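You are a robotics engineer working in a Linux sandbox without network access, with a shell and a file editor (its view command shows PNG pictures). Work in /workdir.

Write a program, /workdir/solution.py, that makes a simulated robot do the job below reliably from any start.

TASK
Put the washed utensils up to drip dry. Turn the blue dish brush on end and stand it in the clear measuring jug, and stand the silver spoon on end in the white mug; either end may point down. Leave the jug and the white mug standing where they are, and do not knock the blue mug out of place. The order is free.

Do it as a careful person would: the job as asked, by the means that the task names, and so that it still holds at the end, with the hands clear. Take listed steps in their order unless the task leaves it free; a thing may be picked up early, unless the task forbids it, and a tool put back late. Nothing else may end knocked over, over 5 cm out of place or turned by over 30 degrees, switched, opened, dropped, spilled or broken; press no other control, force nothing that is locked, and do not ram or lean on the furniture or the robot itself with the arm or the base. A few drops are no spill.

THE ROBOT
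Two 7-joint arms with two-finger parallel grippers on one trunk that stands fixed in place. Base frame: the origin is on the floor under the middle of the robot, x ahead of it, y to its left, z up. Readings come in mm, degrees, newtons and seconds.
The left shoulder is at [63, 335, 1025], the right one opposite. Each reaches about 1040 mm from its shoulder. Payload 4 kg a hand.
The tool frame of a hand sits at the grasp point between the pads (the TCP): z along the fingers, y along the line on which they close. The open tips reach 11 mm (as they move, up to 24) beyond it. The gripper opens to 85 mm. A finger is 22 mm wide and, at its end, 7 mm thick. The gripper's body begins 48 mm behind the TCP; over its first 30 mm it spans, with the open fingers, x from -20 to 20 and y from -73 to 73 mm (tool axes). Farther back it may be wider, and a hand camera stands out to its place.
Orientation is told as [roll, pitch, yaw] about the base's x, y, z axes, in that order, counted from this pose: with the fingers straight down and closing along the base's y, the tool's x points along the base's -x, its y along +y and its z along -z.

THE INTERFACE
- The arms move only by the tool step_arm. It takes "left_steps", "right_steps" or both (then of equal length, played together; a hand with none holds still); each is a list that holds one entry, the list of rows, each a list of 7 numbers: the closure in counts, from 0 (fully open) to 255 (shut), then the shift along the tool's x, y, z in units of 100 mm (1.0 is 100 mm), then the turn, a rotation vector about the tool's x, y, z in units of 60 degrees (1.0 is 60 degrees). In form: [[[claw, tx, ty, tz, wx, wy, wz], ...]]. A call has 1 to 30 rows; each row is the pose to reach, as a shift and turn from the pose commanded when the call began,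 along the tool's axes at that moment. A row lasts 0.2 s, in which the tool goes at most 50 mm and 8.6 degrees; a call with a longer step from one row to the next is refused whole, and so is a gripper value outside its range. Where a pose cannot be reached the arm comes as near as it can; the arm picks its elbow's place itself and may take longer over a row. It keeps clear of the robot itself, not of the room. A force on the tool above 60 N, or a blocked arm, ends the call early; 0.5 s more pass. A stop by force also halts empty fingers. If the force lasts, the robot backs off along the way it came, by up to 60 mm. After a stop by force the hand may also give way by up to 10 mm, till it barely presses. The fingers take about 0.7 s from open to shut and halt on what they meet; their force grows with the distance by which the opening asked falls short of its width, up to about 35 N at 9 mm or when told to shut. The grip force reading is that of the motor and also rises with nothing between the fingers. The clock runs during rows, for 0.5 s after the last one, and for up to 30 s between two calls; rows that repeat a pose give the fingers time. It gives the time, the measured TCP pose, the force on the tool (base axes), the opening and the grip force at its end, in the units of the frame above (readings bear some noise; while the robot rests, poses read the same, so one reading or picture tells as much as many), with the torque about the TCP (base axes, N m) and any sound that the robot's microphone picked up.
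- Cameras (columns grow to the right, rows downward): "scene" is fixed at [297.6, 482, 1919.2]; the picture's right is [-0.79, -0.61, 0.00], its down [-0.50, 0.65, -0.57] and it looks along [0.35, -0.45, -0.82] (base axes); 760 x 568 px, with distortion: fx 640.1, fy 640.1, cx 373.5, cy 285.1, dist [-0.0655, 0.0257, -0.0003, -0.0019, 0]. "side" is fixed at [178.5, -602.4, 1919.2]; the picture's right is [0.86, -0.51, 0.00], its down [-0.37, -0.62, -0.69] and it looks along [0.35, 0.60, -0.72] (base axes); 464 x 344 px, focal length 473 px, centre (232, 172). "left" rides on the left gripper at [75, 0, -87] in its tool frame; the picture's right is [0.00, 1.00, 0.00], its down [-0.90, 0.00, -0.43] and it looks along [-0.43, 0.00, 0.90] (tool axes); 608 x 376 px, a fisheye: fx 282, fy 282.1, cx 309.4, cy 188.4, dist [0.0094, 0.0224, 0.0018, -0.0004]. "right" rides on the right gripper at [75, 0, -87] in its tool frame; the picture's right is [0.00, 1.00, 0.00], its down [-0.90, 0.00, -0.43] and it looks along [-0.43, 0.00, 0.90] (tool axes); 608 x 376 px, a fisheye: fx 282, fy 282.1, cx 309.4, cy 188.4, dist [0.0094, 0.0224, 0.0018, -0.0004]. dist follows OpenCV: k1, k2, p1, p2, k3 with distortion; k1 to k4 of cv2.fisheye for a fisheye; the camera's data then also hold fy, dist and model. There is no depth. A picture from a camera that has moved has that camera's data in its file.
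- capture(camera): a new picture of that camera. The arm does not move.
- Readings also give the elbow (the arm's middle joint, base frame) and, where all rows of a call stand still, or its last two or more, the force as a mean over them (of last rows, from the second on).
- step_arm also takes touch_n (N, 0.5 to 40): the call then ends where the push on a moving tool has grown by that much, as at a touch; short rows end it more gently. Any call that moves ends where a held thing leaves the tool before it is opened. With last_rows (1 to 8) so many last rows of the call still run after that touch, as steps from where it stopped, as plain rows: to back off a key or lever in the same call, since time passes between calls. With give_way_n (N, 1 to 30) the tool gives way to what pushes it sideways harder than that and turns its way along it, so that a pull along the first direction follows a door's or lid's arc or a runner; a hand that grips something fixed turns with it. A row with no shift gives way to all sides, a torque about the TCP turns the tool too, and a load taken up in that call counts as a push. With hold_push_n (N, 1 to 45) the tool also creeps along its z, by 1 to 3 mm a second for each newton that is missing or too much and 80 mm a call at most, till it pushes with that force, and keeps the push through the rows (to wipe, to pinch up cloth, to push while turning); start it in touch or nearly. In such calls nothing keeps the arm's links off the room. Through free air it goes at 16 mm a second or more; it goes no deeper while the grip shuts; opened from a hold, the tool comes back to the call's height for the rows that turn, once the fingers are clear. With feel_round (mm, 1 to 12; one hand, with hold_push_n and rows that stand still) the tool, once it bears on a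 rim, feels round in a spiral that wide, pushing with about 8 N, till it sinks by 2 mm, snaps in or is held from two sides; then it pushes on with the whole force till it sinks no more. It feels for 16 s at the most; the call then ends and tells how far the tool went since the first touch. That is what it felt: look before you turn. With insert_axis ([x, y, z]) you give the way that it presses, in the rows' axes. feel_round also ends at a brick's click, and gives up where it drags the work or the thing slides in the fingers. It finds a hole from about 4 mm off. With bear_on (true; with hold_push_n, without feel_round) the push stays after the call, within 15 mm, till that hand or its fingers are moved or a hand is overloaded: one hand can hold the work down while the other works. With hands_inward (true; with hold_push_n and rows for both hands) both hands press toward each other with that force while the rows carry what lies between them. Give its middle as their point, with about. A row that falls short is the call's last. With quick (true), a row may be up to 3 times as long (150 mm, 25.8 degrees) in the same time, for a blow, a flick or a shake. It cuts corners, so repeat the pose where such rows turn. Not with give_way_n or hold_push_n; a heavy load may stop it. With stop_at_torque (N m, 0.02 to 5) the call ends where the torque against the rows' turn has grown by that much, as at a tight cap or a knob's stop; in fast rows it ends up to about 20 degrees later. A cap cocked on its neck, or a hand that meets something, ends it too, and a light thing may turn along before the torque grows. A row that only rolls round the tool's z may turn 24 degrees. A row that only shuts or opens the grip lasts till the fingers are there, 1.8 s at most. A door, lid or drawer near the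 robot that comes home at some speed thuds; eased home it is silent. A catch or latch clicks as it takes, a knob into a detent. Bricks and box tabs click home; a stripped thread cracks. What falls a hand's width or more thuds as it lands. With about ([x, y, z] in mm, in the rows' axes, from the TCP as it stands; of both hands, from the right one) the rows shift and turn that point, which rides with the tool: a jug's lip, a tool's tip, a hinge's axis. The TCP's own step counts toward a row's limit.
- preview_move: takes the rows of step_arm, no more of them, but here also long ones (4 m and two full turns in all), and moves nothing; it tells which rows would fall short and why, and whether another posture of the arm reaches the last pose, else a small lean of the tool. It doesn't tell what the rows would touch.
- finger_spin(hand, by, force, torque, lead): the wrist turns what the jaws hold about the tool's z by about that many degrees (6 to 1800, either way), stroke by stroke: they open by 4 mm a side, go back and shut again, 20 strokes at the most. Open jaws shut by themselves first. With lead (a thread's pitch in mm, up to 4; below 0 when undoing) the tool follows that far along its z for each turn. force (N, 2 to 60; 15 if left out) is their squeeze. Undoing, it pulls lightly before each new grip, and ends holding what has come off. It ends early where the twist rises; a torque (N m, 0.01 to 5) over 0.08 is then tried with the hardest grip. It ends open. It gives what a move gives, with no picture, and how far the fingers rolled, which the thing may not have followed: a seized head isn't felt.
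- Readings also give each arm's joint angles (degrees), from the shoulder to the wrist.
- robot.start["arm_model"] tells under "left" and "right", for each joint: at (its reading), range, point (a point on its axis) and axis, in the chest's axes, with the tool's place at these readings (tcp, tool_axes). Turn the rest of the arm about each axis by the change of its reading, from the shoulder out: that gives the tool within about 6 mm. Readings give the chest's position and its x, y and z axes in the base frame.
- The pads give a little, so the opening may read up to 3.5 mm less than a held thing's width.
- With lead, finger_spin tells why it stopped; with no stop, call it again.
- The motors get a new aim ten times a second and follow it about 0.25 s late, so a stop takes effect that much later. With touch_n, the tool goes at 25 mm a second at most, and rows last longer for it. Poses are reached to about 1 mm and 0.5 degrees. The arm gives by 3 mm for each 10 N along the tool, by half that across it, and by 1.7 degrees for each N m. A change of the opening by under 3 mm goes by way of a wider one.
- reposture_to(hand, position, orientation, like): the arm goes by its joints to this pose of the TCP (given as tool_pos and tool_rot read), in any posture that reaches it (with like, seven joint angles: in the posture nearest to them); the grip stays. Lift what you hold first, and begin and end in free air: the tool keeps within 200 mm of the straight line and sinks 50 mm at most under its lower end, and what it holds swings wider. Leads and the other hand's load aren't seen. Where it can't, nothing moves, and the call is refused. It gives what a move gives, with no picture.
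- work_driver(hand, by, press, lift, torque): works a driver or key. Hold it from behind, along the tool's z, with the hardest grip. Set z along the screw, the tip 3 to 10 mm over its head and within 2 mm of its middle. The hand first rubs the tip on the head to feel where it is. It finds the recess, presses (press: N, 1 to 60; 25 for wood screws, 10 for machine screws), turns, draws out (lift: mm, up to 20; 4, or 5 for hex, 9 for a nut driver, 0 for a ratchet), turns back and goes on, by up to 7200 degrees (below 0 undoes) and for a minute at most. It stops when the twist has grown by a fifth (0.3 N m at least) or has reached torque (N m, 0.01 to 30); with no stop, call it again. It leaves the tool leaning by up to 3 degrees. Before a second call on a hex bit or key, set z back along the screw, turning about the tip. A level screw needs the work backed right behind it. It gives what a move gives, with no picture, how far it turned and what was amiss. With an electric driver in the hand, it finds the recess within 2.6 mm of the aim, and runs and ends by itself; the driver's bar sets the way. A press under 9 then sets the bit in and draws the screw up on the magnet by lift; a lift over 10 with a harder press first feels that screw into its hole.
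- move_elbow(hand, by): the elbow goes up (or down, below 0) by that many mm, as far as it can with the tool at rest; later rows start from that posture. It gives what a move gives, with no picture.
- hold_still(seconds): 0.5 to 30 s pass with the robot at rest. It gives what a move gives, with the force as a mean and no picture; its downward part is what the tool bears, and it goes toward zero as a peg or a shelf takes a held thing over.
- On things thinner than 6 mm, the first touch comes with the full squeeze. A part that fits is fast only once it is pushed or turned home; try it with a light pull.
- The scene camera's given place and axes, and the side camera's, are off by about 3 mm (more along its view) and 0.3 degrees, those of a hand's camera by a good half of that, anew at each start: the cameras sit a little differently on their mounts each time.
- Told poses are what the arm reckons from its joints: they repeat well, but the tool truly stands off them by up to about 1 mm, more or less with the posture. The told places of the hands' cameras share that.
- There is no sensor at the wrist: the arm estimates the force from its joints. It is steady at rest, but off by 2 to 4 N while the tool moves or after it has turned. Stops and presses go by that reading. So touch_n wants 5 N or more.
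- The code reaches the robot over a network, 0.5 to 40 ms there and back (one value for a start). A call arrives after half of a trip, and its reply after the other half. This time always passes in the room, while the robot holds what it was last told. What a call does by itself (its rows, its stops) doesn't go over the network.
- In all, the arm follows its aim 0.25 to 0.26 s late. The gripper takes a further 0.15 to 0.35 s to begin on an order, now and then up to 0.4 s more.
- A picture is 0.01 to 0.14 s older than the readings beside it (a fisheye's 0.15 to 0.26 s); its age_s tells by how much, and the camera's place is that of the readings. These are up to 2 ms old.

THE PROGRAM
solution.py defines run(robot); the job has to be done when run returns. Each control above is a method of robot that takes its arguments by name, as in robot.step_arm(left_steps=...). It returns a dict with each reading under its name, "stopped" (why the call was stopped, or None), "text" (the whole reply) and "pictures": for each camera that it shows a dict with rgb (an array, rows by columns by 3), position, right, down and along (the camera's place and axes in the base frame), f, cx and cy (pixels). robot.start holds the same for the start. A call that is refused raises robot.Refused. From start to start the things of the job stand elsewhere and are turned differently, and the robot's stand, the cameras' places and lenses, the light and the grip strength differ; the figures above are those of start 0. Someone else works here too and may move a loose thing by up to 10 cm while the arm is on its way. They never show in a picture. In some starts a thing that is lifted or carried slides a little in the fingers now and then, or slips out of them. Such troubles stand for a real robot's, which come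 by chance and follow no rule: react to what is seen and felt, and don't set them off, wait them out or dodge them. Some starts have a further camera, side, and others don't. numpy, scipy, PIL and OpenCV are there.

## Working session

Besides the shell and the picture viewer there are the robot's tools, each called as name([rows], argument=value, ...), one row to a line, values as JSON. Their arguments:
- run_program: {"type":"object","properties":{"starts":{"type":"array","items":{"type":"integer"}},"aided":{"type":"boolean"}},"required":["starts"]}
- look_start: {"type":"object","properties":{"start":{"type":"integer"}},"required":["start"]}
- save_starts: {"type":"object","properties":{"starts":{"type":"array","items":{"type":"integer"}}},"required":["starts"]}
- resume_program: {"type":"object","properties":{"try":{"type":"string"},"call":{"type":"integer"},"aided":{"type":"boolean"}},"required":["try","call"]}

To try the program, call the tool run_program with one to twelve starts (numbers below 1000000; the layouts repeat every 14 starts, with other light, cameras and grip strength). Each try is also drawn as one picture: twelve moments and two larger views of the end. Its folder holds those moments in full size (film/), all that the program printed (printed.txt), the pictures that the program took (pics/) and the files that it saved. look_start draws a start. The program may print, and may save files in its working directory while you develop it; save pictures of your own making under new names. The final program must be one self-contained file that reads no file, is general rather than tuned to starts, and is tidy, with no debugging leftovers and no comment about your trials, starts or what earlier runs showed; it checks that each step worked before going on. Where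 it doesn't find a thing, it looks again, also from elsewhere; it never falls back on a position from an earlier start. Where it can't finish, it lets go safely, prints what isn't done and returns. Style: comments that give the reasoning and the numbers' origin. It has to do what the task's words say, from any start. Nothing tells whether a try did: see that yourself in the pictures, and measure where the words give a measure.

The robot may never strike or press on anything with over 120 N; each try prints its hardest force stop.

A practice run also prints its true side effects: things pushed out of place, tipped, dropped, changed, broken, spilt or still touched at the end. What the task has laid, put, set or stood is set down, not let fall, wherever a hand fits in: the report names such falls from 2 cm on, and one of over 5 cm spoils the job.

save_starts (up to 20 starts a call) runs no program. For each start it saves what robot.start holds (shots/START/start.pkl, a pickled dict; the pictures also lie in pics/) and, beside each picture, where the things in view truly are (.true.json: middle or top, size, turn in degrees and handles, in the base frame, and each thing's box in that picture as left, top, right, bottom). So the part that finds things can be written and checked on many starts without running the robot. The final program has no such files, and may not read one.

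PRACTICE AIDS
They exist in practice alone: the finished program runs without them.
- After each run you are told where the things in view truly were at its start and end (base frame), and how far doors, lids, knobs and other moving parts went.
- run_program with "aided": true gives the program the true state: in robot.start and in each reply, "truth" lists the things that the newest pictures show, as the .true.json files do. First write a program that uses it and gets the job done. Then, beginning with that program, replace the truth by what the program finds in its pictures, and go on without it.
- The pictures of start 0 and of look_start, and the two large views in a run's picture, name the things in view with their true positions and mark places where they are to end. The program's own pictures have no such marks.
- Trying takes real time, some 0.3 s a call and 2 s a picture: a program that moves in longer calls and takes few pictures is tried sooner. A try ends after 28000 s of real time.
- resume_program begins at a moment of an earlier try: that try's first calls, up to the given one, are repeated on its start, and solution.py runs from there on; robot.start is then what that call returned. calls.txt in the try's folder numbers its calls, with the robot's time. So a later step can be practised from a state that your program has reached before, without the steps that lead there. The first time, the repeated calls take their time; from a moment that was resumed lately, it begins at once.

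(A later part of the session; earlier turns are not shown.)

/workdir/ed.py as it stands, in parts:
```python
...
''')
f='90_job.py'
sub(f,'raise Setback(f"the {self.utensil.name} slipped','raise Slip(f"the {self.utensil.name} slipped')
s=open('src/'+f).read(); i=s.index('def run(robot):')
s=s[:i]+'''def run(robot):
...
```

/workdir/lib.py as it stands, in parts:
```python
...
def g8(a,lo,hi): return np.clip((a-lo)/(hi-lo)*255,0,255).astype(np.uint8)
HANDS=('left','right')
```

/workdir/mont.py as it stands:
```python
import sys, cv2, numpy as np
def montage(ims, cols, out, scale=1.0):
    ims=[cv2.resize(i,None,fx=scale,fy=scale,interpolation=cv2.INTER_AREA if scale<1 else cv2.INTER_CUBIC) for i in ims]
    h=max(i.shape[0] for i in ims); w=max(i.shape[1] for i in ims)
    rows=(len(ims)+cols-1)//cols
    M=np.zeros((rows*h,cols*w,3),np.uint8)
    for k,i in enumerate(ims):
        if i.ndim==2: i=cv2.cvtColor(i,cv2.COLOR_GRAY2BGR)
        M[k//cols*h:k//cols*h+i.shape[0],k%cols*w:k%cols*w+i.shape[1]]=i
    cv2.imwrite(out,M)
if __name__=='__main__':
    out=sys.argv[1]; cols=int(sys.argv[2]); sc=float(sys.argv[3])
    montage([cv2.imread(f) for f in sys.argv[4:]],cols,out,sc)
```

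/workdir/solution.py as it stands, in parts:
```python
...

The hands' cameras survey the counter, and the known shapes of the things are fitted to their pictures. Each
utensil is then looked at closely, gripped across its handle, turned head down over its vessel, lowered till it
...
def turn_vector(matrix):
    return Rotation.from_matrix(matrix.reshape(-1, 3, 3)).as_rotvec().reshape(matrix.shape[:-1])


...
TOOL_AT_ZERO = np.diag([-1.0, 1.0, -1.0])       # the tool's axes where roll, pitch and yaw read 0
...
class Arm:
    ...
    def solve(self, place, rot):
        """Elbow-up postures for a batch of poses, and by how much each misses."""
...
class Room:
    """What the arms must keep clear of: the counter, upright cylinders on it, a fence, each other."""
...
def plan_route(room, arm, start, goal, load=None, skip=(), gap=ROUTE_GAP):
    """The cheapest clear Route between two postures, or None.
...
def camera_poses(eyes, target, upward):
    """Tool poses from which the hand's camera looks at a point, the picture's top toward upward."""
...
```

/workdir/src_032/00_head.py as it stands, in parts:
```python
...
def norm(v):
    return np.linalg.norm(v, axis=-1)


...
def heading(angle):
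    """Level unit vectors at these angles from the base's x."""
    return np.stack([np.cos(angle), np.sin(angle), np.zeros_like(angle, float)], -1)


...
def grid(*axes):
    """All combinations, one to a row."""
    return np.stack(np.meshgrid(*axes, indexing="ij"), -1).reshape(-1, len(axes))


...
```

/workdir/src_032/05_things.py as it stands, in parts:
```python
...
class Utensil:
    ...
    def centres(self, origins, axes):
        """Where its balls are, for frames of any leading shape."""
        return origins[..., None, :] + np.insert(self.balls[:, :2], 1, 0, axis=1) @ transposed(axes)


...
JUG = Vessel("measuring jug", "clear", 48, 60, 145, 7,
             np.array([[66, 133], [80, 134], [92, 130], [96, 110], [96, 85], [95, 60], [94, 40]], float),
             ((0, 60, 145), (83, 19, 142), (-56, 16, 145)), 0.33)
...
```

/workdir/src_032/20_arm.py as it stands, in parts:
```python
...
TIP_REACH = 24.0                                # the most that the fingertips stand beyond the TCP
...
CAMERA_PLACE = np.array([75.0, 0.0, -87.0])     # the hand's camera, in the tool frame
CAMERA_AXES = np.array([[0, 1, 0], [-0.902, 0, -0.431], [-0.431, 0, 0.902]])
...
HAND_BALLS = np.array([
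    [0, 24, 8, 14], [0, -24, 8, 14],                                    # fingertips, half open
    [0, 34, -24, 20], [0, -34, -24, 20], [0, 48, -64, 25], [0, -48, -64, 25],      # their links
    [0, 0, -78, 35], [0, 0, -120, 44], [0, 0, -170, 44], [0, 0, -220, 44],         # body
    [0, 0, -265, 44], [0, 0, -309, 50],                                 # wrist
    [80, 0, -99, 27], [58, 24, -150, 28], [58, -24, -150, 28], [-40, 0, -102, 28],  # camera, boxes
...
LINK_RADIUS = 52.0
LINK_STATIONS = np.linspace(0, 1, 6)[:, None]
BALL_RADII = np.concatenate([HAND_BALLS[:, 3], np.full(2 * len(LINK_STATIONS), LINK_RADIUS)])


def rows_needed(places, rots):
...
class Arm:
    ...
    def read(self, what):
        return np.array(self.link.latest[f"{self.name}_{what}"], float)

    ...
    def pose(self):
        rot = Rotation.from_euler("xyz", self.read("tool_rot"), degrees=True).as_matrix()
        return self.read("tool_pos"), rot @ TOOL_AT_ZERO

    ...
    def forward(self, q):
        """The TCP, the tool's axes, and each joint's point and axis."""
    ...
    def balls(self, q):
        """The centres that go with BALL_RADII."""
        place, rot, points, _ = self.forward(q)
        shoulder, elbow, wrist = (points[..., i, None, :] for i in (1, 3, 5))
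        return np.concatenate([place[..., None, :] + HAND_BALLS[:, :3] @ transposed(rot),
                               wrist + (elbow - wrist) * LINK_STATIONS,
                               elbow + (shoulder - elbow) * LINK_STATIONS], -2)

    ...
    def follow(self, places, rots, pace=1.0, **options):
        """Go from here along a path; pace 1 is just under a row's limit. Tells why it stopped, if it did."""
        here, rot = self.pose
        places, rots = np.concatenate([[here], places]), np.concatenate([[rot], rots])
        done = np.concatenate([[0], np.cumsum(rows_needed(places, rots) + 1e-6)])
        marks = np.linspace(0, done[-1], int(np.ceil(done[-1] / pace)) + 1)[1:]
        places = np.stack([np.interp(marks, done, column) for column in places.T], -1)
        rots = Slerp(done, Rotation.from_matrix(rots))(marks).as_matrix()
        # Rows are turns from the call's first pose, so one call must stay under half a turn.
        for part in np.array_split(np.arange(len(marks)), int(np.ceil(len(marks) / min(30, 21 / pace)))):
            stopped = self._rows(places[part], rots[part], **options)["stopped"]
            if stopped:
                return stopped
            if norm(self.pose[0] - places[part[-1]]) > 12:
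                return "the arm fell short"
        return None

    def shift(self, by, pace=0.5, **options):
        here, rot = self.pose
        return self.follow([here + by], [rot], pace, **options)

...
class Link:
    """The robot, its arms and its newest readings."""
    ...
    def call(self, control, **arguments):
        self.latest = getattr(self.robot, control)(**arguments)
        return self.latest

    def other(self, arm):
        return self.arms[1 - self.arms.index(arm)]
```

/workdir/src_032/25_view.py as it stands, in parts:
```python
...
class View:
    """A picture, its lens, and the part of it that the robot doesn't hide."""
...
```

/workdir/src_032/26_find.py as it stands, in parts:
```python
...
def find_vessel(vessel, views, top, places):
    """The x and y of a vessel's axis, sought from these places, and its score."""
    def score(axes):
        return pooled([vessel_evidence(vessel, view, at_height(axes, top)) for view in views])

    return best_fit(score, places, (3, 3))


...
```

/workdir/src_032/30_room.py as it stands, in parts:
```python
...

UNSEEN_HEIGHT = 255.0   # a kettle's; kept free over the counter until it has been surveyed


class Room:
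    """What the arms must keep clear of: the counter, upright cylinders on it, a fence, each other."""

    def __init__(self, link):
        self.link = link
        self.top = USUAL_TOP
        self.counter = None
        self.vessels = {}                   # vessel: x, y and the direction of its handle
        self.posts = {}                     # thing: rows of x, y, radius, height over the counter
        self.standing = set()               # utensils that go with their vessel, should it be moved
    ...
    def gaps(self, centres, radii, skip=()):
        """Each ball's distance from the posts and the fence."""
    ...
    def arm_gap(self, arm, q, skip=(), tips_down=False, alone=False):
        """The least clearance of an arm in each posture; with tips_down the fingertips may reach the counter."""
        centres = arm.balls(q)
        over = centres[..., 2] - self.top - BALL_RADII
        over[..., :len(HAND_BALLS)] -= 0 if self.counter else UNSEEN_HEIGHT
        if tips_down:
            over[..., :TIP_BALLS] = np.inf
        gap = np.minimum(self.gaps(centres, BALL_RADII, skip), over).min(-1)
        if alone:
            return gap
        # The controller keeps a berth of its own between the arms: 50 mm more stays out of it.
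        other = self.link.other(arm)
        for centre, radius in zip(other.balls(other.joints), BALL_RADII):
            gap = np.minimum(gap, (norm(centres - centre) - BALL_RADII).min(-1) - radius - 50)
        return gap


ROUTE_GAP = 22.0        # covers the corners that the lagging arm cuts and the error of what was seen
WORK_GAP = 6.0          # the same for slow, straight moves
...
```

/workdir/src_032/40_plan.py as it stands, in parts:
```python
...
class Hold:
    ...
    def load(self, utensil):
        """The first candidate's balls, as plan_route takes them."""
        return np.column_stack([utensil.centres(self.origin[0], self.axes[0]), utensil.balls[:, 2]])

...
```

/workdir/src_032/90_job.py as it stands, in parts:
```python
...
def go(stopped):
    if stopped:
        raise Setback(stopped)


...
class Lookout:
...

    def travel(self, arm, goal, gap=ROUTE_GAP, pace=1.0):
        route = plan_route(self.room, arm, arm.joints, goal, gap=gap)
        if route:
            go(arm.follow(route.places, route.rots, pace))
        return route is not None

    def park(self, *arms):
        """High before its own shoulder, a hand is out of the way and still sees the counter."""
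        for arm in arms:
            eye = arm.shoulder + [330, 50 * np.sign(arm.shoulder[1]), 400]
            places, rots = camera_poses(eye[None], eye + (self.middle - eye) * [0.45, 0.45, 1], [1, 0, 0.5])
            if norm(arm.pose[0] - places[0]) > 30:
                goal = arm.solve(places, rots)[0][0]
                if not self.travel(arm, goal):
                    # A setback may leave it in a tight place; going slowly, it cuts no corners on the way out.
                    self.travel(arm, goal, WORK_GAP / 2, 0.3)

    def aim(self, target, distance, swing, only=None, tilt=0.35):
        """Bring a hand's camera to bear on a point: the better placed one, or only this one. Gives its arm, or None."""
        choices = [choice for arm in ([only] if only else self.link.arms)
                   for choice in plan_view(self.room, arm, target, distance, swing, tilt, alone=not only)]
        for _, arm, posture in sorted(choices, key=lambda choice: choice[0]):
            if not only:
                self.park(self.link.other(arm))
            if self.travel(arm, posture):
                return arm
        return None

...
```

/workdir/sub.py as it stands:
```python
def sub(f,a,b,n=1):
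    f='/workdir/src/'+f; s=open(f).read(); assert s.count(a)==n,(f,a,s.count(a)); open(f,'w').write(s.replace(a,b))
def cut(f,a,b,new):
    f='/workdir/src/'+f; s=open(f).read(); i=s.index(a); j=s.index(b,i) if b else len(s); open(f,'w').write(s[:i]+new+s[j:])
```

```bash
cd /workdir; cat > t22.py <<'E'
import pickle,glob,types,os
for f in sorted(glob.glob('src/*.py')): exec(compile(open(f).read(),f,'exec'))
st=pickle.load(open('shots/8/start.pkl','rb')); link=Link(types.SimpleNamespace(start=st)); L,R=link.arms
out=[]
for f in sorted(glob.glob('runs/02[0-5]*/data.pkl')):
    D=pickle.load(open(f,'rb'))
    for d in D:
        for a in link.arms:
            q=np.radians(d['latest'][a.name+'_joint angles']); c=a.balls(q); g=norm(c[:,:2]-[-50,0])-BALL_RADII; k=g.argmin()
            out.append((g[k],k,c[k].round().tolist(),f[5:-9],d['tag'],a.name,np.degrees(q).round().tolist(),d['latest'][a.name+'_tool_pos']))
out.sort(key=lambda r:r[0]); print(np.histogram([o[0] for o in out],np.arange(40,130,5)))
seen=set()
for o in out[:70]:
    if o[3] not in seen: seen.add(o[3]); print(round(o[0]),*o[1:])
E
timeout 560 python3 t22.py
```

```text
(array([ 3, 11,  4,  1,  1,  1,  2,  3,  0,  1,  9, 13,  9,  9,  2,  1,  2]), array([ 40,  45,  50,  55,  60,  65,  70,  75,  80,  85,  90,  95, 100,
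       105, 110, 115, 120, 125]))
42 22 [28.0, -53.0, 1340.0] 025_start73 measure_hold right [98.0, 41.0, 42.0, 84.0, 67.0, 54.0, 67.0] [506.4, 154.7, 1156.8]
43 22 [28.0, -54.0, 1341.0] 023_start63 line_up right [98.0, 41.0, 45.0, 86.0, 66.0, 52.0, 67.0] [522.3, 127.3, 1157.1]
44 21 [46.0, 6.0, 1278.0] 023_start62 line_up right [94.0, 52.0, 49.0, 70.0, 53.0, 63.0, 65.0] [544.5, 134.7, 1151.8]
46 21 [42.0, -32.0, 1321.0] 025_start74 measure_hold right [95.0, 45.0, 45.0, 79.0, 57.0, 64.0, 72.0] [527.7, 84.4, 1156.2]
46 21 [30.0, -57.0, 1344.0] 024_start71 measure_hold right [98.0, 40.0, 44.0, 86.0, 60.0, 66.0, 68.0] [501.0, 59.1, 1158.1]
47 21 [33.0, -53.0, 1340.0] 025_start77 measure_hold right [97.0, 41.0, 44.0, 86.0, 67.0, 53.0, 66.0] [525.3, 126.9, 1155.6]
47 21 [49.0, -0.0, 1286.0] 025_start46 lower right [93.0, 51.0, 40.0, 84.0, 58.0, 62.0, 58.0] [518.1, 86.4, 1049.4]
48 20 [37.0, -49.0, 1332.0] 024_start72 measure_hold right [106.0, 36.0, 52.0, 99.0, 69.0, 53.0, 60.0] [493.6, 57.6, 1155.9]
54 21 [54.0, -19.0, 1309.0] 025_start75 lower right [92.0, 47.0, 41.0, 84.0, 49.0, 58.0, 66.0] [521.0, 80.6, 1048.2]
56 21 [55.0, -28.0, 1318.0] 020_start44 lower right [92.0, 45.0, 32.0, 92.0, 63.0, 64.0, 53.0] [491.3, 59.9, 1038.4]
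64 21 [63.0, -25.0, 1315.0] 024_start46 lower right [91.0, 46.0, 32.0, 98.0, 79.0, 56.0, 42.0] [524.5, 79.9, 1039.2]
74 21 [75.0, -15.0, 1303.0] 022_start57 lower right [88.0, 48.0, 26.0, 92.0, 71.0, 70.0, 46.0] [500.6, 62.0, 1037.6]
75 16 [-55.0, 127.0, 1265.0] 025_start79 measure_hold left [18.0, -30.0, -69.0, 127.0, 50.0, 78.0, -99.0] [240.9, 184.2, 1193.1]
87 21 [63.0, -81.0, 1364.0] 024_start61 lower right [91.0, 36.0, 36.0, 106.0, 82.0, 40.0, 48.0] [519.2, 75.0, 1033.5]
90 21 [92.0, -2.0, 1287.0] 022_start60 lower right [85.0, 51.0, 26.0, 85.0, 71.0, 69.0, 48.0] [528.4, 84.4, 1037.1]
93 21 [80.0, -63.0, 1349.0] 025_start76 lower right [87.0, 39.0, 33.0, 96.0, 78.0, 39.0, 55.0] [543.0, 127.4, 1044.5]
93 21 [75.0, 74.0, 1359.0] 024_start79 locate left [89.0, 37.0, 70.0, 96.0, 13.0, 45.0, -57.0] [565.1, 133.1, 1060.6]
94 21 [94.0, -22.0, 1310.0] 022_start58 lower right [85.0, 47.0, 19.0, 92.0, 75.0, 75.0, 44.0] [496.2, 63.3, 1039.9]
94 21 [91.0, -38.0, 1326.0] 024_start62 lower right [85.0, 44.0, 30.0, 85.0, 64.0, 51.0, 65.0] [544.3, 132.2, 1042.8]
100 21 [96.0, -40.0, 1328.0] 020_start49 line_up right [84.0, 44.0, 23.0, 72.0, 68.0, 74.0, 70.0] [526.8, 128.8, 1155.5]
100 21 [98.0, -33.0, 1321.0] 020_start48 lower right [84.0, 45.0, 25.0, 87.0, 73.0, 56.0, 57.0] [543.3, 130.3, 1044.5]
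101 21 [103.0, -8.0, 1292.0] 021_start52 lower right [83.0, 50.0, 16.0, 79.0, 82.0, 62.0, 54.0] [510.8, 218.9, 1038.8]
103 21 [104.0, -11.0, 1295.0] 023_start66 lower right [83.0, 50.0, 14.0, 79.0, 83.0, 64.0, 54.0] [504.0, 219.7, 1043.1]
106 21 [106.0, -23.0, 1309.0] 023_start69 lower right [83.0, 47.0, 31.0, 82.0, 73.0, 40.0, 62.0] [578.5, 192.8, 1041.2]
107 21 [105.0, -35.0, 1321.0] 021_start43 lower right [82.0, 45.0, 16.0, 91.0, 73.0, 74.0, 47.0] [500.9, 62.7, 1040.0]
108 21 [83.0, -89.0, 1369.0] 023_start61 lower right [86.0, 35.0, 27.0, 107.0, 89.0, 48.0, 42.0] [518.9, 75.1, 1043.4]
109 21 [106.0, -42.0, 1328.0] 022_start59 line_up right [82.0, 44.0, 15.0, 70.0, 74.0, 78.0, 69.0] [508.0, 156.0, 1155.5]
```

```bash
cd /workdir; cat src/*.py > solution.py; cat >> solution.py <<'E'


def run(robot):
    import pickle, time
    st = pickle.load(open('/workdir/shots/8/start.pkl', 'rb')) if False else None
    link = Link(robot); room = Room(link); arm = link.arms[1]
    middle = np.array([700., 0, 910])
    eye = arm.shoulder + [330, 50 * np.sign(arm.shoulder[1]), 400]
    places, rots = camera_poses(eye[None], eye + (middle - eye) * [0.45, 0.45, 1], [1, 0, 0.5])
    goal = arm.solve(places, rots)[0][0]
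    route = plan_route(room, arm, arm.joints, goal)
    here, rot = arm.pose
    P, R = route.places[1::2], route.rots[1::2]
    shifts, turns = (P - here) @ rot / 100, np.degrees(turn_vector(rot.T @ R)) / 60
    rows = [[0, *s.tolist(), *w.tolist()] for s, w in zip(shifts, turns)]
    r = robot.preview_move(right_steps=[rows]); print({k: v for k, v in r.items() if k != 'pictures'})
    r = robot.preview_move(right_steps=[[[0, 0, 0, 0.3, 0, 0, 0]]]); print({k: v for k, v in r.items() if k != 'pictures'})
    try:
        r = robot.reposture_to(hand='right', position=places[0].tolist(), orientation=Rotation.from_matrix(rots[0] @ TOOL_AT_ZERO).as_euler('xyz', degrees=True).tolist(), like=np.degrees(goal).tolist())
        print(r['text'], np.degrees(goal).round(), places)
    except robot.Refused as e:
        print('refused', e)
E
```

```text
(no output)
```

resume_program(try="032_start218", call=19)

```text
start 218: the program ran to its end; ended at 35 s after 3 calls; force stops 0; side effects: none; picture: runs/034_start218/film.png
truly, at the start (base frame, mm): dish brush middle [754.0, -107.0, 930.0], turned -13.0 degrees; measuring jug middle [835.0, 29.0, 982.0], turned 180.0 degrees; spoon middle [534.0, -125.0, 919.0], turned -124.0 degrees; mug middle [517.0, 179.0, 957.0], turned -72.0 degrees; mug middle [567.0, 360.0, 957.0], turned 4.0 degrees
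truly, at the end (base frame, mm): dish brush middle [754.0, -107.0, 930.0], turned -13.0 degrees; measuring jug middle [835.0, 29.0, 982.0], turned 180.0 degrees; spoon middle [534.0, -125.0, 919.0], turned -124.0 degrees; mug middle [517.0, 179.0, 957.0], turned -72.0 degrees; mug middle [567.0, 360.0, 957.0], turned 4.0 degrees
{'stopped': None, 'text': 'every row is in reach', 'every row is in reach': ''}
{'stopped': None, 'text': 'every row is in reach', 'every row is in reach': ''}
time: 35.0
left_tool_pos: [362.8, 382.1, 1314.0]
left_tool_rot: [2.0, 25.7, -179.9]
left_contact_force: [-6.8, -7.8, 4.8]
left_wrist_torque: [0.93, -0.47, 0.69]
left_gripper_width: 85.2
left_finger_force: 0.1
left_joint angles: [-11.7, -12.9, 5.5, 72.8, -8.1, 95.8, 15.1]
left_elbow: [-33.0, 316.1, 1434.9]
right_tool_pos: [385.9, -351.2, 1314.0]
right_tool_rot: [-21.6, 40.3, 174.1]
right_contact_force: [2.6, -3.9, -0.7]
right_wrist_torque: [0.88, 0.13, 0.38]
right_gripper_width: 85.2
right_finger_force: 0.2
right_joint angles: [-14.9, -18.4, 14.6, 87.6, -31.3, 82.8, 28.3]
right_elbow: [-68.0, -302.0, 1425.1]
chest position: [0.0, 0.1, 1024.9]
chest axes: [[1.0, 0.0, 0.0], [0.0, 1.0, 0.0], [0.0, 0.0, 1.0]] [-14. -19.  15.  88. -31.  83.  28.] [[ 385.65979049 -351.71538392 1314.69948001]]
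```

```bash
cd /workdir; python3 - <<'E'
from sub import *
sub('20_arm.py','''BALL_RADII = np.concatenate([HAND_BALLS[:, 3], np.full(2 * len(LINK_STATIONS), LINK_RADIUS)])
''','''BALL_RADII = np.concatenate([HAND_BALLS[:, 3], np.full(2 * len(LINK_STATIONS), LINK_RADIUS)])
FELL_SHORT = "the arm fell short"
''')
sub('20_arm.py','''                return "the arm fell short"
''','''                return FELL_SHORT
''')
sub('20_arm.py','''    def shift(self, by, pace=0.5, **options):''','''    def reposture(self, q):
        """Go to a posture by a way of the controller's own choice."""
        place, rot = self.forward(q)[:2]
        angles = Rotation.from_matrix(rot @ TOOL_AT_ZERO).as_euler("xyz", degrees=True)
        self.link.call("reposture_to", hand=self.name, position=place.tolist(), orientation=angles.tolist(),
                       like=np.degrees(q).tolist())

    def shift(self, by, pace=0.5, **options):''')
sub('30_room.py','''UNSEEN_HEIGHT = 255.0   # a kettle's; kept free over the counter until it has been surveyed
''','''UNSEEN_HEIGHT = 255.0   # a kettle's; kept free over the counter until it has been surveyed

# The robot's own head and the mast that it stands on, measured on pictures of them.
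HEAD, HEAD_RADIUS = np.array([-13.0, 0.0, 1548.0]), 95.0
MAST = np.array([-50.0, 0.0])
''')
sub('30_room.py','''"""What the arms must keep clear of: the counter, upright cylinders on it, a fence, each other."""''','''"""What the arms must keep clear of: the counter, upright cylinders on it, a fence, the robot itself."""''')
sub('30_room.py','''        gap = np.minimum(self.gaps(centres, BALL_RADII, skip), over).min(-1)
''','''        # The controller eases an elbow past the mast by itself, so only its axis counts.
        body = np.minimum(norm(centres - HEAD) - HEAD_RADIUS, norm(centres[..., :2] - MAST)) - BALL_RADII
        gap = np.min([self.gaps(centres, BALL_RADII, skip), over, body], (0, -1))
''')
cut('90_job.py','    def travel(self','    def aim(','''    def travel(self, arm, goal, gap=ROUTE_GAP, pace=1.0):
        """Take an empty hand to a posture; tells whether it got there."""
        route = plan_route(self.room, arm, arm.joints, goal, gap=gap)
        stopped = arm.follow(route.places, route.rots, pace) if route else FELL_SHORT
        if stopped != FELL_SHORT:
            go(stopped)
        return not stopped

    def park(self, *arms):
        """High before its own shoulder, a hand is out of the way and still sees the counter."""
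        for arm in arms:
            eye = arm.shoulder + [330, 50 * np.sign(arm.shoulder[1]), 400]
            places, rots = camera_poses(eye[None], eye + (self.middle - eye) * [0.45, 0.45, 1], [1, 0, 0.5])
            if norm(arm.pose[0] - places[0]) < 30:
                continue
            goal = arm.solve(places, rots)[0][0]
            # A setback may leave it in a tight place; going slowly, it cuts no corners on the way out.
            parked = self.travel(arm, goal) or self.travel(arm, goal, WORK_GAP / 2, 0.3)
            # The controller's own way is blind to the room and may sink by 50 mm, so it is only taken high up.
            if not parked and arm.pose[0][2] - TIP_REACH - 50 > self.room.top + UNSEEN_HEIGHT:
                arm.reposture(goal)

''')
E
sh mk.sh final; python3 lint.py; cut -c1-100 runs/032_start219/calls.txt | sed -n 1,75p | tr '\n' ';'; ls runs/032_start219/pics | grep png | tr '\n' ' '; cat v/simA.txt v/simB.txt | awk '{print $1}' | sort | uniq -c; grep -h -E "FAIL|UNPARKED|GAP" v/simA.txt v/simB.txt
```

```text
1844 solution.py
1845 lines; max 120
1 3.3 s step_arm;2 6.2 s step_arm;3 9.8 s step_arm;4 13.1 s step_arm;5 14.1 s hold_still;6 14.2 s capture;7 14.2 s capture;8 16.4 s step_arm;9 17.4 s hold_still;10 17.5 s capture;11 19.6 s step_arm;12 20.7 s hold_still;13 20.7 s capture;14 22.6 s step_arm;15 26.2 s step_arm;16 27.2 s hold_still;17 27.2 s capture;18 28.9 s step_arm;19 29.9 s hold_still;20 29.9 s capture;21 33.8 s step_arm;22 54.0 s step_arm;23 56.3 s step_arm;24 60.3 s step_arm;25 61.3 s hold_still;26 61.3 s capture;27 63.8 s step_arm;28 64.8 s hold_still;29 64.8 s capture;30 66.6 s step_arm;31 67.6 s hold_still;32 67.6 s capture;33 69.5 s step_arm;34 70.5 s hold_still;35 70.5 s capture;36 72.5 s step_arm;37 73.5 s hold_still;38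 73.5 s capture;39 75.1 s step_arm;40 76.1 s hold_still;41 76.1 s capture;42 78.0 s step_arm;43 79.0 s hold_still;44 79.1 s capture;45 83.0 s step_arm;46 85.4 s step_arm;47 86.4 s hold_still;48 86.4 s capture;49 86.4 s capture;50 86.5 s capture;51 86.5 s capture;52 99.8 s step_arm;53 100.8 s hold_still;54 100.8 s capture;55 100.9 s capture;56 100.9 s capture;57 109.3 s step_arm;58 113.9 s step_arm;59 115.0 s step_arm;60 115.7 s step_arm;61 117.2 s step_arm;62 118.3 s step_arm;63 126.8 s step_arm;64 128.0 s hold_still;65 128.0 s capture;66 128.0 s capture;67 128.1 s capture;68 128.1 s capture;69 132.2 s step_arm;70 138.1 s step_arm;71 143.2 s step_arm;72 144.3 s step_arm;73 145.3 s hold_still;74 145.3 s capture;75 145.3 s capture;000_left.png 000_right.png 000_scene.png 000_side.png 008_left.png 009_right.png 012_left.png 016_left.png 021_right.png 024_right.png 033_left.png 036_left.png 040_left.png 043_left.png 047_left.png 050_left.png 054_left.png 059_left.png 060_right.png 061_scene.png 062_side.png 066_left.png 067_scene.png 068_side.png 080_left.png 081_right.png 082_scene.png 083_side.png 090_right.png 091_scene.png 092_side.png 100_left.png 101_scene.png 102_side.png 105_left.png 110_right.png 113_left.png 114_right.png 115_scene.png 116_side.png 120_right.png 121_scene.png 122_side.png 136_right.png 137_left.png 138_scene.png 139_side.png 146_left.png 147_scene.png 148_side.png 157_right.png 158_scene.png 159_side.png 162_right.png 168_left.png 169_scene.png 170_side.png 173_left.png      79 ok
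ok   137 L11 56s drag? drR13 slip drR14 dl3 slip mv:spoon dr5 sr3 mv:spoon moved sr4 slip sr8 GAP2right@76 
```

```bash
cd /workdir; python3 - <<'E'
from PIL import Image
d='runs/032_start219/pics/'
n=['012_left','016_left','021_right','024_right','033_left','036_left','040_left','043_left','047_left','050_left','054_left','059_left']
W=Image.new('RGB',(3*608,4*376))
for i,k in enumerate(n): W.paste(Image.open(d+k+'.png').convert('RGB'),(i%3*608,i//3*376))
W.save('v/j219.png')
E
cat src/26_find.py | sed -n 1,110p
```

```text
# ---------------------------------------------------------------- fitting the things' shapes to pictures

def best_fit(score, seeds, spread, keep=12):
    """Climb from the best seeds by ever finer random steps; gives the best pose and its score."""
    rng = np.random.default_rng(0)
    values = np.concatenate([score(part) for part in np.array_split(seeds, len(seeds) // 2000 + 1)])
    best = seeds[np.argsort(-values)[:keep]]
    for step in 0.7 ** np.arange(3 + 2 * len(spread)):
        nearby = best[:, None] + rng.normal(size=(len(best), 32, len(spread))) * step * np.asarray(spread)
        nearby[:, 0] = best
        values = score(nearby.reshape(-1, len(spread))).reshape(len(best), -1)
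        best, values = nearby[np.arange(len(best)), values.argmax(1)], values.max(1)
    return best[values.argmax()], values.max()


def pooled(evidence):
    """One score from each view's (score, share seen). Hidden parts tell nothing, and little seen proves little."""
    scores, seen = np.sum(evidence, 0)
    return scores / (np.maximum(seen, min(0.35 * len(evidence), 1.2)) + 0.15)


def by_part(fit, seen, head):
    """Means over both sides of the handle, and of the head."""
    weights = np.stack([part / part.sum() for part in (~head, head)], -1)
    return (fit * seen).mean(1) @ weights, seen.mean(1) @ weights


def utensil_evidence(utensil, view, origins, axes, lying):
    x, z, half_width, half_thickness = utensil.stations.T
    spine = np.column_stack([x, 0 * x, z])
    # In the utensil's frame: the outline that its oval section shows to the eye, and a margin of two pixels or so.
    rays = rotate(transposed(axes), view.eye - origins)[:, None] - spine
    across = unit(np.cross([1.0, 0, 0], rays))
    section = np.column_stack([0 * x, half_width, half_thickness])
    flank = section * unit(section * across)
    margin = 1 + 1.5 * norm(rays)[..., None] / view.focal[0]

    def sides(offsets, middle=spine):
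        return origins[:, None, None] + np.stack([middle + offsets, middle - offsets], 1) @ transposed(axes)[:, None]

    if utensil.look == "blue":
        ends = np.outer(np.sign(x) * (np.abs(x) > 0.92 * x[-1]), [1, 0, 0])
        inside, outside = sides(0.75 * flank), sides(flank + margin * across, spine + margin * ends)
        seen = view.sample(view.clear, inside) * view.sample(view.clear, outside)
        fit = view.sample(view.blue, inside) - view.sample(view.blue, outside)
        # From below, the bristles hide the head, and their coarse grain stands in for the blue.
        hidden = np.clip(-2 * unit(rays)[:, None, :, 2], 0, 1) * (x > utensil.neck)
        if hidden.any():
            tuft = sides(0.7 * flank, spine * [0.7, 0, 0.35] + [0.3 * utensil.keel[0], 0, 0])
            fit += hidden * (1.5 * view.sample(view.glint, tuft) - view.sample(view.blue, tuft) - 0.45 - fit)
        return by_part(fit, seen, x > utensil.neck)
    # Chrome mirrors the room, so only its outline tells, and the glints in its bowl.
    bowl = x[:-1] > utensil.neck
    outline, inside = sides(flank), sides(0.5 * flank)
    fit = view.along(outline) + bowl * (view.sample(view.glint, inside)[..., 1:] - 0.35) * (1.0 if lying else 0.3)
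    if lying:
        # An edge of the sink or the counter runs on through the bowl, and is brighter on one side.
        beside = view.sample(view.soft, sides(flank + 3 * (margin + 1) * across))[..., 1:]
        fit -= 0.6 * bowl * view.along(sides(0 * flank)[:, :1]) + 0.9 * np.minimum(np.abs(np.diff(beside, axis=1)), 0.5)
    seen = view.sample(view.clear, outline)
    return by_part(fit, np.minimum(seen[..., 1:], seen[..., :-1]), bowl)


def utensil_score(utensil, views, origins, axes, lying=False):
    """The weaker of handle and head counts most, since much in a kitchen looks like one of them."""
    parts = pooled([utensil_evidence(utensil, view, origins, axes, lying) for view in views])
    return (parts.min(-1) + parts.mean(-1)) / 2


def find_lying(utensil, views, room, expected, within):
    """The pose of a utensil that lies on the counter, and its score. expected is where it was last seen, or None."""
    rng, top, counter = np.random.default_rng(0), room.top, room.counter
    x, z = utensil.spine[utensil.spine[:, 2].argmax(), :2]
    # Where utensils lie close together they hide the counter, and the map has a hole.
    heads = at_height(counter.places(6, -120), top + z)
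    if expected is not None:
        heads = heads[norm(heads[:, :2] - expected[:2]) < within + x]
    hints = pooled([(view.sample((view.blue if utensil.look == "blue" else view.glint) * view.clear, heads),
                     view.sample(view.clear, heads)) for view in views])
    likely = heads[np.argsort(-hints + 0.2 * (counter.inland(heads) < 0))[:400], :2]
    index, yaw = grid(np.arange(len(likely)), np.radians(np.arange(0, 360, 5))).T
    seeds = np.column_stack([likely[index.astype(int)] - x * heading(yaw)[:, :2], yaw, 0 * yaw])
    if expected is not None:
        seeds = np.concatenate([seeds, expected + rng.normal(size=(3000, 4)) * [6, 6, 0.05, 0]])

    def favour(poses):
        """A close contest goes to right side up, to where it was, and to as far as it may have been moved."""
        bonus = poses[..., 3] == 0
        if expected is not None:
            bonus = bonus + bell(lying_apart(poses, expected), 25) + bell(norm(poses[..., :2] - expected[:2]), 250)
        return 0.08 * bonus

    def score(poses):
        frames = utensil.lying_frames(poses, top)
        centres = utensil.centres(*frames)
        amiss = 0.1 * (counter.inland(centres) < -10) + 0.2 * (room.fence_gaps(centres) < 0)
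        for vessel, place in room.vessels.items():
            amiss += 0.4 * (norm(centres[..., :2] - place[:2]) < vessel.foot_radius - 5)
        return utensil_score(utensil, views, *frames, lying=True) - amiss.mean(1) + favour(poses)

    first = best_fit(score, seeds, (3, 3, 0.03, 0), keep=24)
    # Rolled over, it still draws that fit onto its handle, though perhaps end for end.
    seeds = first[0] + rng.normal(size=(6000, 4)) * [10, 10, 0.08, 0]
    seeds[::2, 2] += np.pi
    seeds[:, 3] = np.radians(rng.choice(utensil.rolls, len(seeds)))
    pose, value = max(first, best_fit(score, seeds, (3, 3, 0.03, 0)), key=lambda fit: fit[1])
    return pose, value - favour(pose)


def lying_apart(poses, other):
```

View /workdir/v/j219.png

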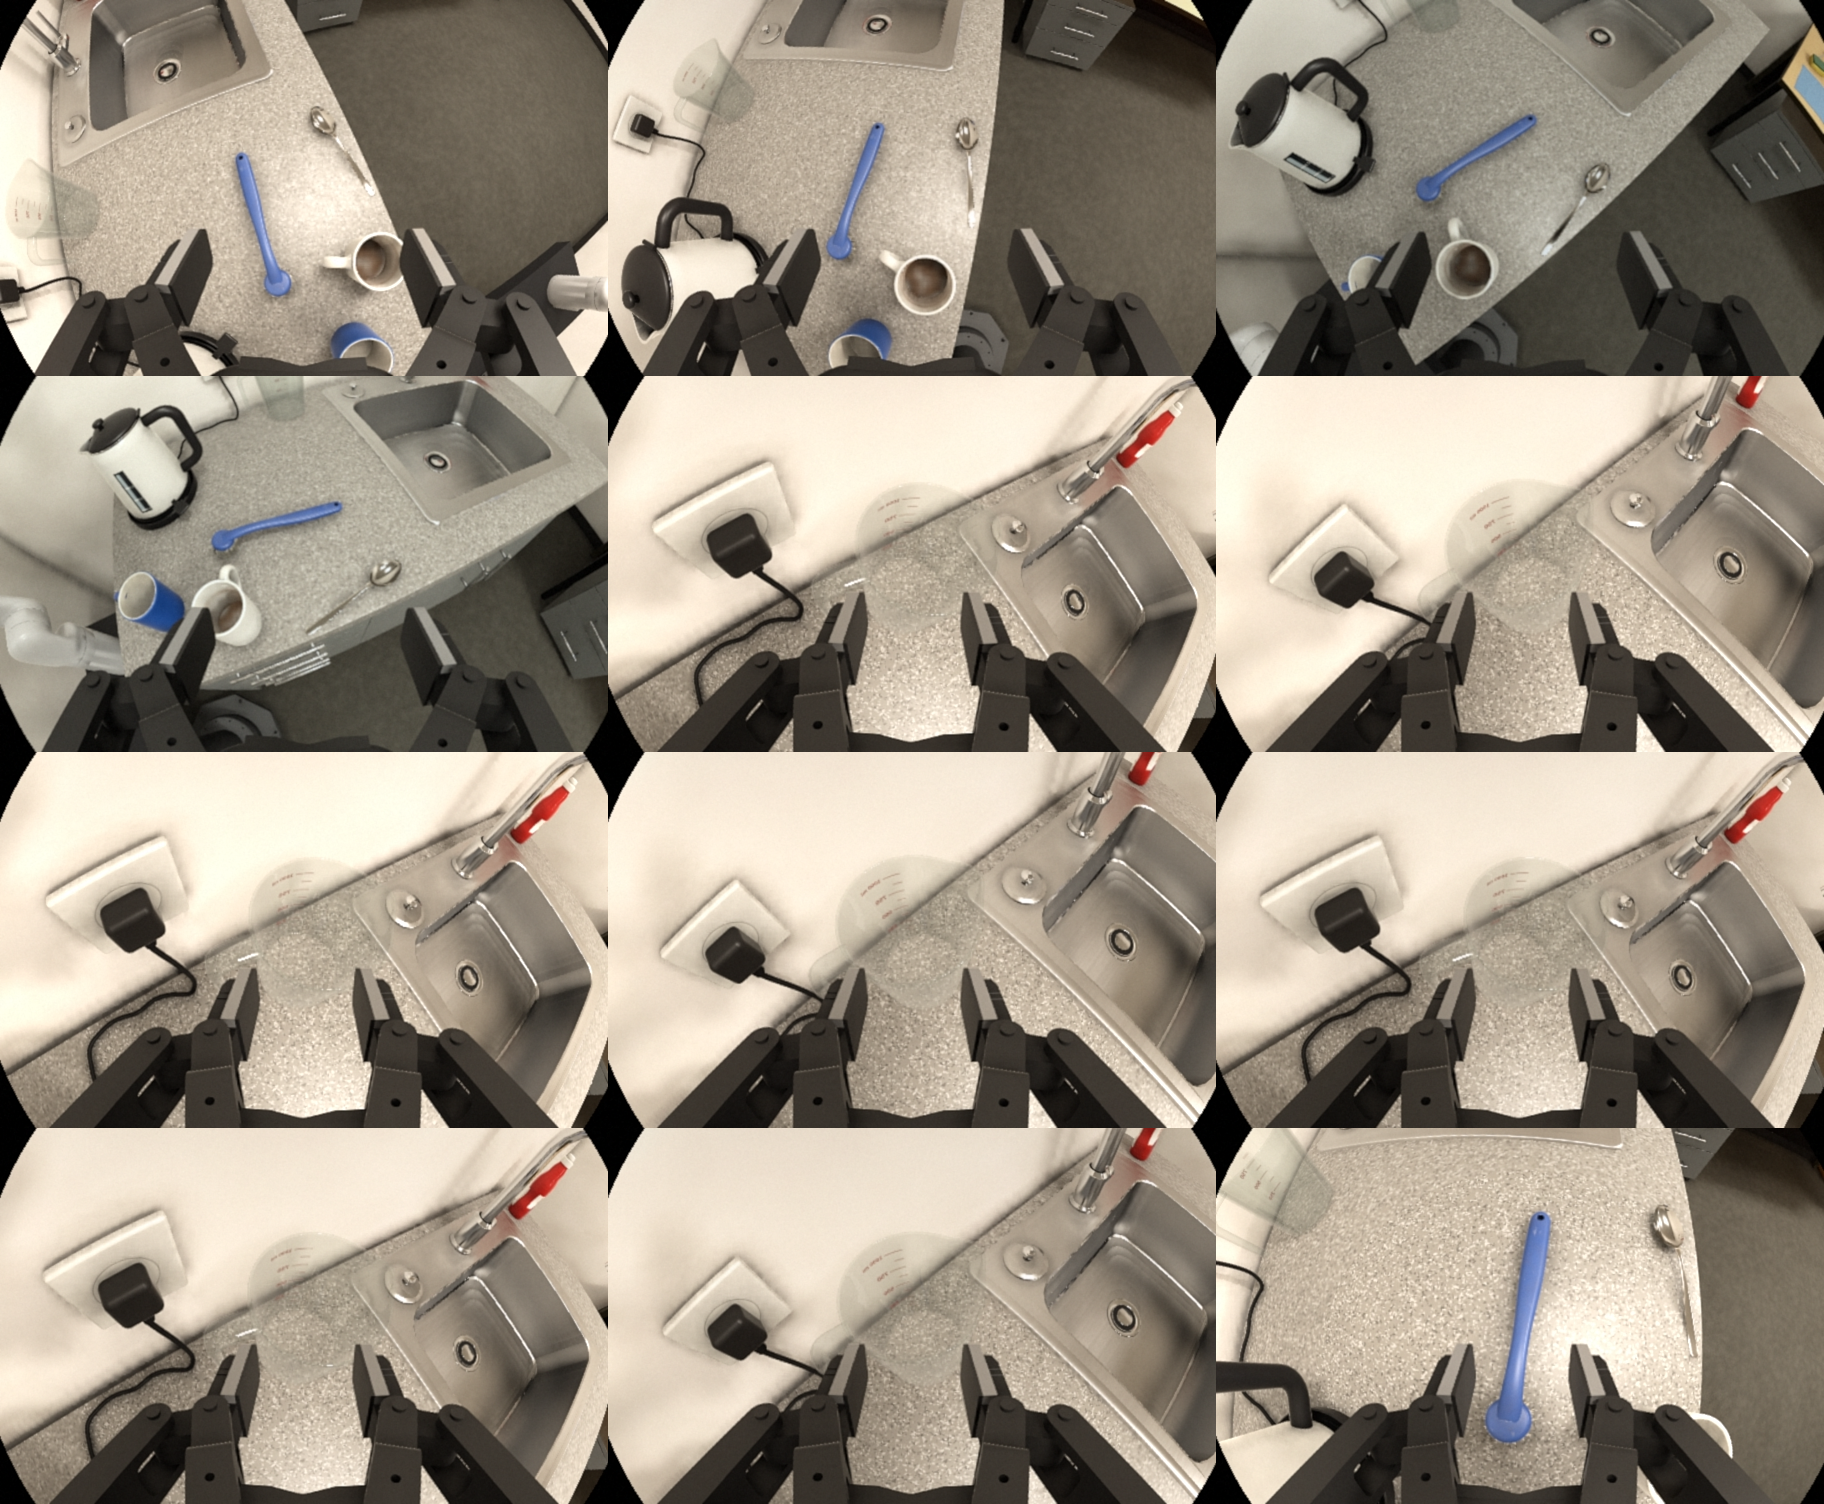

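```bash
cd /workdir; sed -n 110,241p src/26_find.py; cat lib.py; cat reg.py; cat runs/032_start219/pics/033_left.json
```

```text
def lying_apart(poses, other):
    """How far lying poses differ, a turn counted at 100 mm from the middle."""
    return np.hypot(norm(poses[..., :2] - other[:2]), 100 * norm(heading(poses[..., 2]) - heading(other[2])))


# How far a utensil may go in the fingers: along and across its handle and up the pads; its roll, pitch and yaw.
HOLD_PLAY = np.array([14, 2.5, 6, 0.3, 0.17, 0.03])


def find_held(utensil, views, origin, axes, grip, closing):
    """The origin and axes of a held utensil, near those that it should have, and its score.

    closing runs from one finger's pad to the other's.
    """
    pivot, along = origin + axes @ utensil.point(grip), axes @ utensil.tangent(grip)
    across = unit(closing - along * (closing @ along))
    jaws = np.column_stack([along, across, np.cross(along, across)])

    def frames(changes):
        turned = jaws @ Rotation.from_euler("xyz", changes[..., 3:]).as_matrix() @ jaws.T
        return pivot + changes[..., :3] @ jaws.T + turned @ (origin - pivot), turned @ axes

    def score(changes):
        # A squeezed handle may also flip onto another of its sides; the opening tells that to 1.5 mm.
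        origins, turned = frames(changes)
        surprise = np.minimum((changes / HOLD_PLAY) ** 2, [np.inf, np.inf, np.inf, 6, np.inf, np.inf]).sum(-1)
        surprise += ((utensil.width(grip, unit(closing) @ turned) - norm(closing)) / 1.5) ** 2
        return utensil_score(utensil, views, origins, turned) - 0.012 * surprise

    seeds = np.random.default_rng(0).normal(size=(6000, 6)) * HOLD_PLAY * [1, 0.5, 0.6, 0.5, 1, 0.5]
    seeds[::2, 3] = np.linspace(-np.pi, np.pi, 3000)
    change, value = best_fit(score, seeds, HOLD_PLAY * [0.3, 0.6, 0.4, 0.5, 0.25, 0.6], keep=20)
    return *frames(change), value


def standing_score(utensil, views, top, axis):
    """How well the views show a utensil head down in its vessel, leaning any way."""
    vessel = utensil.vessel
    x, z, radius = utensil.balls[-1]
    reach = np.array([vessel.foot_radius - 0.6 * radius, vessel.rim_radius])

    def frames(poses):
        """poses: x and y of the lower end and of where it passes the rim, in shares of reach; its roll, times 0.3."""
        foot = at_height(axis[:2] + poses[..., :2] * reach[0], top + vessel.floor + radius)
        ahead = unit(foot - at_height(axis[:2] + poses[..., 2:4] * reach[1], top + vessel.height))
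        left = unit(np.cross(heading(poses[..., 4] / 0.3), ahead))
        axes = np.stack([ahead, left, np.cross(ahead, left)], -1)
        return foot - axes @ [x, 0, z], axes

    def score(poses):
        # The mug hides the spoon's bowl, so only the handle counts.
        parts = pooled([utensil_evidence(utensil, view, *frames(poses), False) for view in views])
        return parts[:, 0] - np.maximum(0, norm(poses[:, :4].reshape(-1, 2, 2)) - [1, 1.15]).sum(1)

    angle, foot, rim, roll = grid(np.radians(np.arange(0, 360, 5)), (-0.9, -0.4, 0.1), (0.7, 0.85, 1.0),
                                  np.radians(np.arange(0, 360, 60))).T
    way = heading(angle)[:, :2]
    seeds = np.column_stack([way * foot[:, None], way * rim[:, None], 0.3 * (angle + roll)])
    return best_fit(score, seeds, [0.08] * 5)[1]


def vessel_solids(vessel, top, place):
    """Convex sets of points that cover a vessel at this x, y and handle direction."""
    foot = at_height(place, top)
    handle = foot + heading(place[2]) * vessel.handle[:, :1] + vessel.handle[:, 1:] * UP
    body = np.concatenate([RING * (vessel.foot_radius + 5), RING * (vessel.rim_radius + 6) + (vessel.height + 3) * UP])
    return [foot + body, (handle[:, None] + 14 * RING).reshape(-1, 3)]


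def vessel_evidence(vessel, view, feet):
    """feet are the middles of the vessel's underside."""
    rise = view.eye[2] - feet[:, 2:]
    away = bearing(feet - view.eye)[:, None]
    # Seen from the eye the rim covers a larger circle on the counter; the outline's sides touch it and the foot.
    growth = rise / np.maximum(rise - vessel.height, 1)
    apart = norm((feet - view.eye)[:, :2])[:, None] * (growth - 1)
    side = np.arccos(np.clip((vessel.foot_radius - vessel.rim_radius * growth) / (apart + 1), -1, 1))
    wall_shows = np.clip(4 * np.sin(side[:, 0]) - 1, 0, 1)

    def points(level, angle, margin=0.0):
        level = np.asarray(level)[..., None]
        radius = vessel.foot_radius + level * (vessel.rim_radius - vessel.foot_radius) + margin
        return feet[:, None] + heading(away + angle) * radius + level * vessel.height * UP

    def outline(margin, far):
        """From one end of the rim's far part down the side, round the foot and up again; then that far part."""
        down, near, behind = np.linspace(1, 0, 4), np.linspace(1, -1, 7)[1:-1], np.linspace(-1, 1, far + 2)[1:-1]
        return np.concatenate([points(down, side, margin), points(0.0, np.pi - (np.pi - side) * near, margin),
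                               points(down[::-1], -side, margin), points(1.0, side * behind, margin)], 1)

    if vessel.look == "clear":
        # Seen from above, most of the outline's points crowd together, so each counts by the length that it stands for.
        rays = unit(outline(0.0, 14) - view.eye)
        lengths = norm(np.roll(rays, 1, 1) - np.roll(rays, -1, 1))
        lengths /= lengths.mean(1, keepdims=True)
        inside, outside = (np.array([outline(margin, 14), outline(3 * margin, 14)]) for margin in (-4, 4))
        seen = view.sample(view.clear, inside) * view.sample(view.clear, outside) * lengths
        fit = view.sample(view.tint, inside) - view.sample(view.tint, outside)
        return (fit * seen).mean((0, 2)), seen.mean((0, 2))
    rim, body = points(1.0, np.linspace(0, 2 * np.pi, 21), -1.5), outline(0.0, 0)
    wall = points(np.repeat([0.3, 0.7], 3), np.pi + np.tile([-0.7, 0, 0.7], 2))
    blue = view.sample(view.blue, wall).mean(1) * (0.5 if vessel.look == "blue" else -1)
    return (0.6 * view.along(rim).mean(1) + wall_shows * (0.4 * view.along(body).mean(1) + blue),
            0.6 * view.sample(view.clear, rim).mean(1) + 0.4 * wall_shows * view.sample(view.clear, body).mean(1))


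def find_vessel(vessel, views, top, places):
    """The x and y of a vessel's axis, sought from these places, and its score."""
    def score(axes):
        return pooled([vessel_evidence(vessel, view, at_height(axes, top)) for view in views])

    return best_fit(score, places, (3, 3))


def find_handle(vessel, views, top, axis):
    """The direction in which a vessel's handle points, and its lead over any other direction."""
    angles = np.radians(np.arange(0, 360, 3))
    line = at_height(axis, top) + heading(angles)[:, None] * vessel.handle[:, :1] + vessel.handle[:, 1:] * UP
    evidence = []
    for view in views:
        across = unit(np.cross(np.gradient(line, axis=1), line - view.eye))
        if vessel.look == "clear":
            beside = view.sample(view.tint, np.array([line + 14 * across, line - 14 * across]))
            fit = view.sample(view.tint, line) - beside.mean(0)
        else:
            fit = (view.along(line + 5 * across) + view.along(line - 5 * across)) / 2
        evidence.append((fit.mean(1), view.sample(view.clear, line).mean(1)))
    scores = pooled(evidence)
    best = scores.argmax()
    return angles[best], scores[best] - scores[np.cos(angles - angles[best]) < 0.9].max()


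import pickle,glob,time,sys
from mont import montage
for f in sorted(glob.glob('src/*.py')):
    if not f.startswith('src/9'): exec(compile(open(f).read(),f,'exec'))
class Rb: start=pickle.load(open('shots/0/start.pkl','rb'))
LINK=Link(Rb)
def runs(pat='runs/01[2-4]_start*/data.pkl',only=None):
    for f in sorted(glob.glob(pat),key=lambda f:int(f.split('start')[1].split('/')[0])):
        n=int(f.split('start')[1].split('/')[0])
        if only is None or n in only: yield n,pickle.load(open(f,'rb'))
def views(s,cams=None):
    LINK.latest=s['latest']; out=[]
    for c,p in s['pics'].items():
        if cams is None or c in cams:
            v=View(LINK,c,p); v.rgb=p['rgb']; out.append(v)
    return out
def g8(a,lo,hi): return np.clip((a-lo)/(hi-lo)*255,0,255).astype(np.uint8)
HANDS=('left','right')
from e39 import *
f='025_start73'; d=pickle.load(open('runs/%s/data.pkl'%f,'rb')); room,L=build(d,7); V=[v for s in d if s['tag']=='survey' for v in views(s)]
print(room.counter.middle.round(3))
for v in VESSELS:
    a,s=find_vessel(v,V,910,room.counter.places(7,-160)); print(v.name,a.round(3),round(s,4),np.round(find_handle(v,V,910,a),4))
for u in (BRUSH,SPOON):
    p,s=find_lying(u,V if u is BRUSH else mask(room,V),room,None,np.inf); print(p.round(3),round(s,4))
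    LINK.latest=d[0]['latest']; w=next(plan_ways(room,u,L[u],[])); _,lifted,c=reach_costs(room,w.arm,u,L[u],w.grip); h=grip_poses(u,L[u],910,w.grip)[2]
    print(round(w.cost,4),round(plan_carry(room,w.arm,u,h,lifted[0],w.spot,w.grip).cost,4))
print(round(standing_score(BRUSH,views(d[-1]),910,room.vessels[JUG]),4))
{"position": [608.4, 664.8, 1250.2], "right": [0.8073, -0.5587, 0.1898], "down": [-0.4628, -0.7991, -0.3838], "along": [0.3662, 0.222, -0.9037], "f": 282.0, "cx": 309.4, "cy": 188.4, "fy": 282.1, "dist": [0.0094, 0.0224, 0.0018, -0.0004], "model": "fisheye", "age_s": 0.177}
```

```bash
cd /workdir; cat > t23.py <<'E'
from lib import *
import json,types
from PIL import Image
def load(d,k,opening=44):
    c=json.load(open(d+k+'.json')); c['rgb']=np.array(Image.open(d+k+'.png').convert('RGB')); cam=k.split('_')[1]
    arms=[]
    if cam in HANDS:
        R=np.array([c['right'],c['down'],c['along']]).T@CAMERA_AXES; p=np.array(c['position'])-R@CAMERA_PLACE
        arms=[types.SimpleNamespace(name=cam,pose=(p,R),opening=opening)]
    v=View(types.SimpleNamespace(arms=arms),cam,c); v.rgb=c['rgb']; return v
if __name__=='__main__':
    d='runs/032_start219/pics/'; true=np.array([695,723.])-15*heading(np.radians(171.))[:2]
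    steps=grid(*[np.arange(-115,116,5)]*2); near=true+steps[norm(steps)<=115]; ims=[]
    for k in ['012_left','016_left','021_right','024_right','033_left','036_left','040_left','043_left','047_left','050_left','054_left','061_scene','062_side']:
        v=load(d,k,85 if k<'030' else 44); a,s=find_vessel(JUG,[v],910,near); print(k,(a-true).round(),round(s,2),(v.eye[:2]-true).round(),v.eye[2])
        ims.append(cv2.resize(g8(v.tint,-.4,1.3),(608,376)))
    W=np.vstack([np.hstack(ims[i:i+3]) for i in (0,3)]); cv2.imwrite('v/t219.png',W)
E
python3 t23.py
```

```text
012_left [-54.  87.] 0.36 [-197. -380.] 1376.2
016_left [4. 8.] 0.49 [-205. -478.] 1375.1
021_right [3. 8.] 0.5 [-181. -512.] 1376.2
024_right [ 1. 10.] 0.59 [-154. -633.] 1341.5
033_left [-19.  72.] 0.2 [-101.  -56.] 1250.2
036_left [-21.  99.] 0.22 [-57. -99.] 1247.8
040_left [-20.  71.] 0.24 [-101.  -56.] 1249.3
043_left [-2.  5.] 0.29 [ -56. -100.] 1248.3
047_left [1. 1.] 0.28 [-102.  -56.] 1249.4
050_left [2. 4.] 0.27 [-102.  -56.] 1248.3
054_left [-1.  5.] 0.32 [ -55. -100.] 1248.8
061_scene [0. 1.] 0.37 [ 348. -145.] 1955.9
062_side [-4.  5.] 0.43 [ 437. -943.] 1825.8
```

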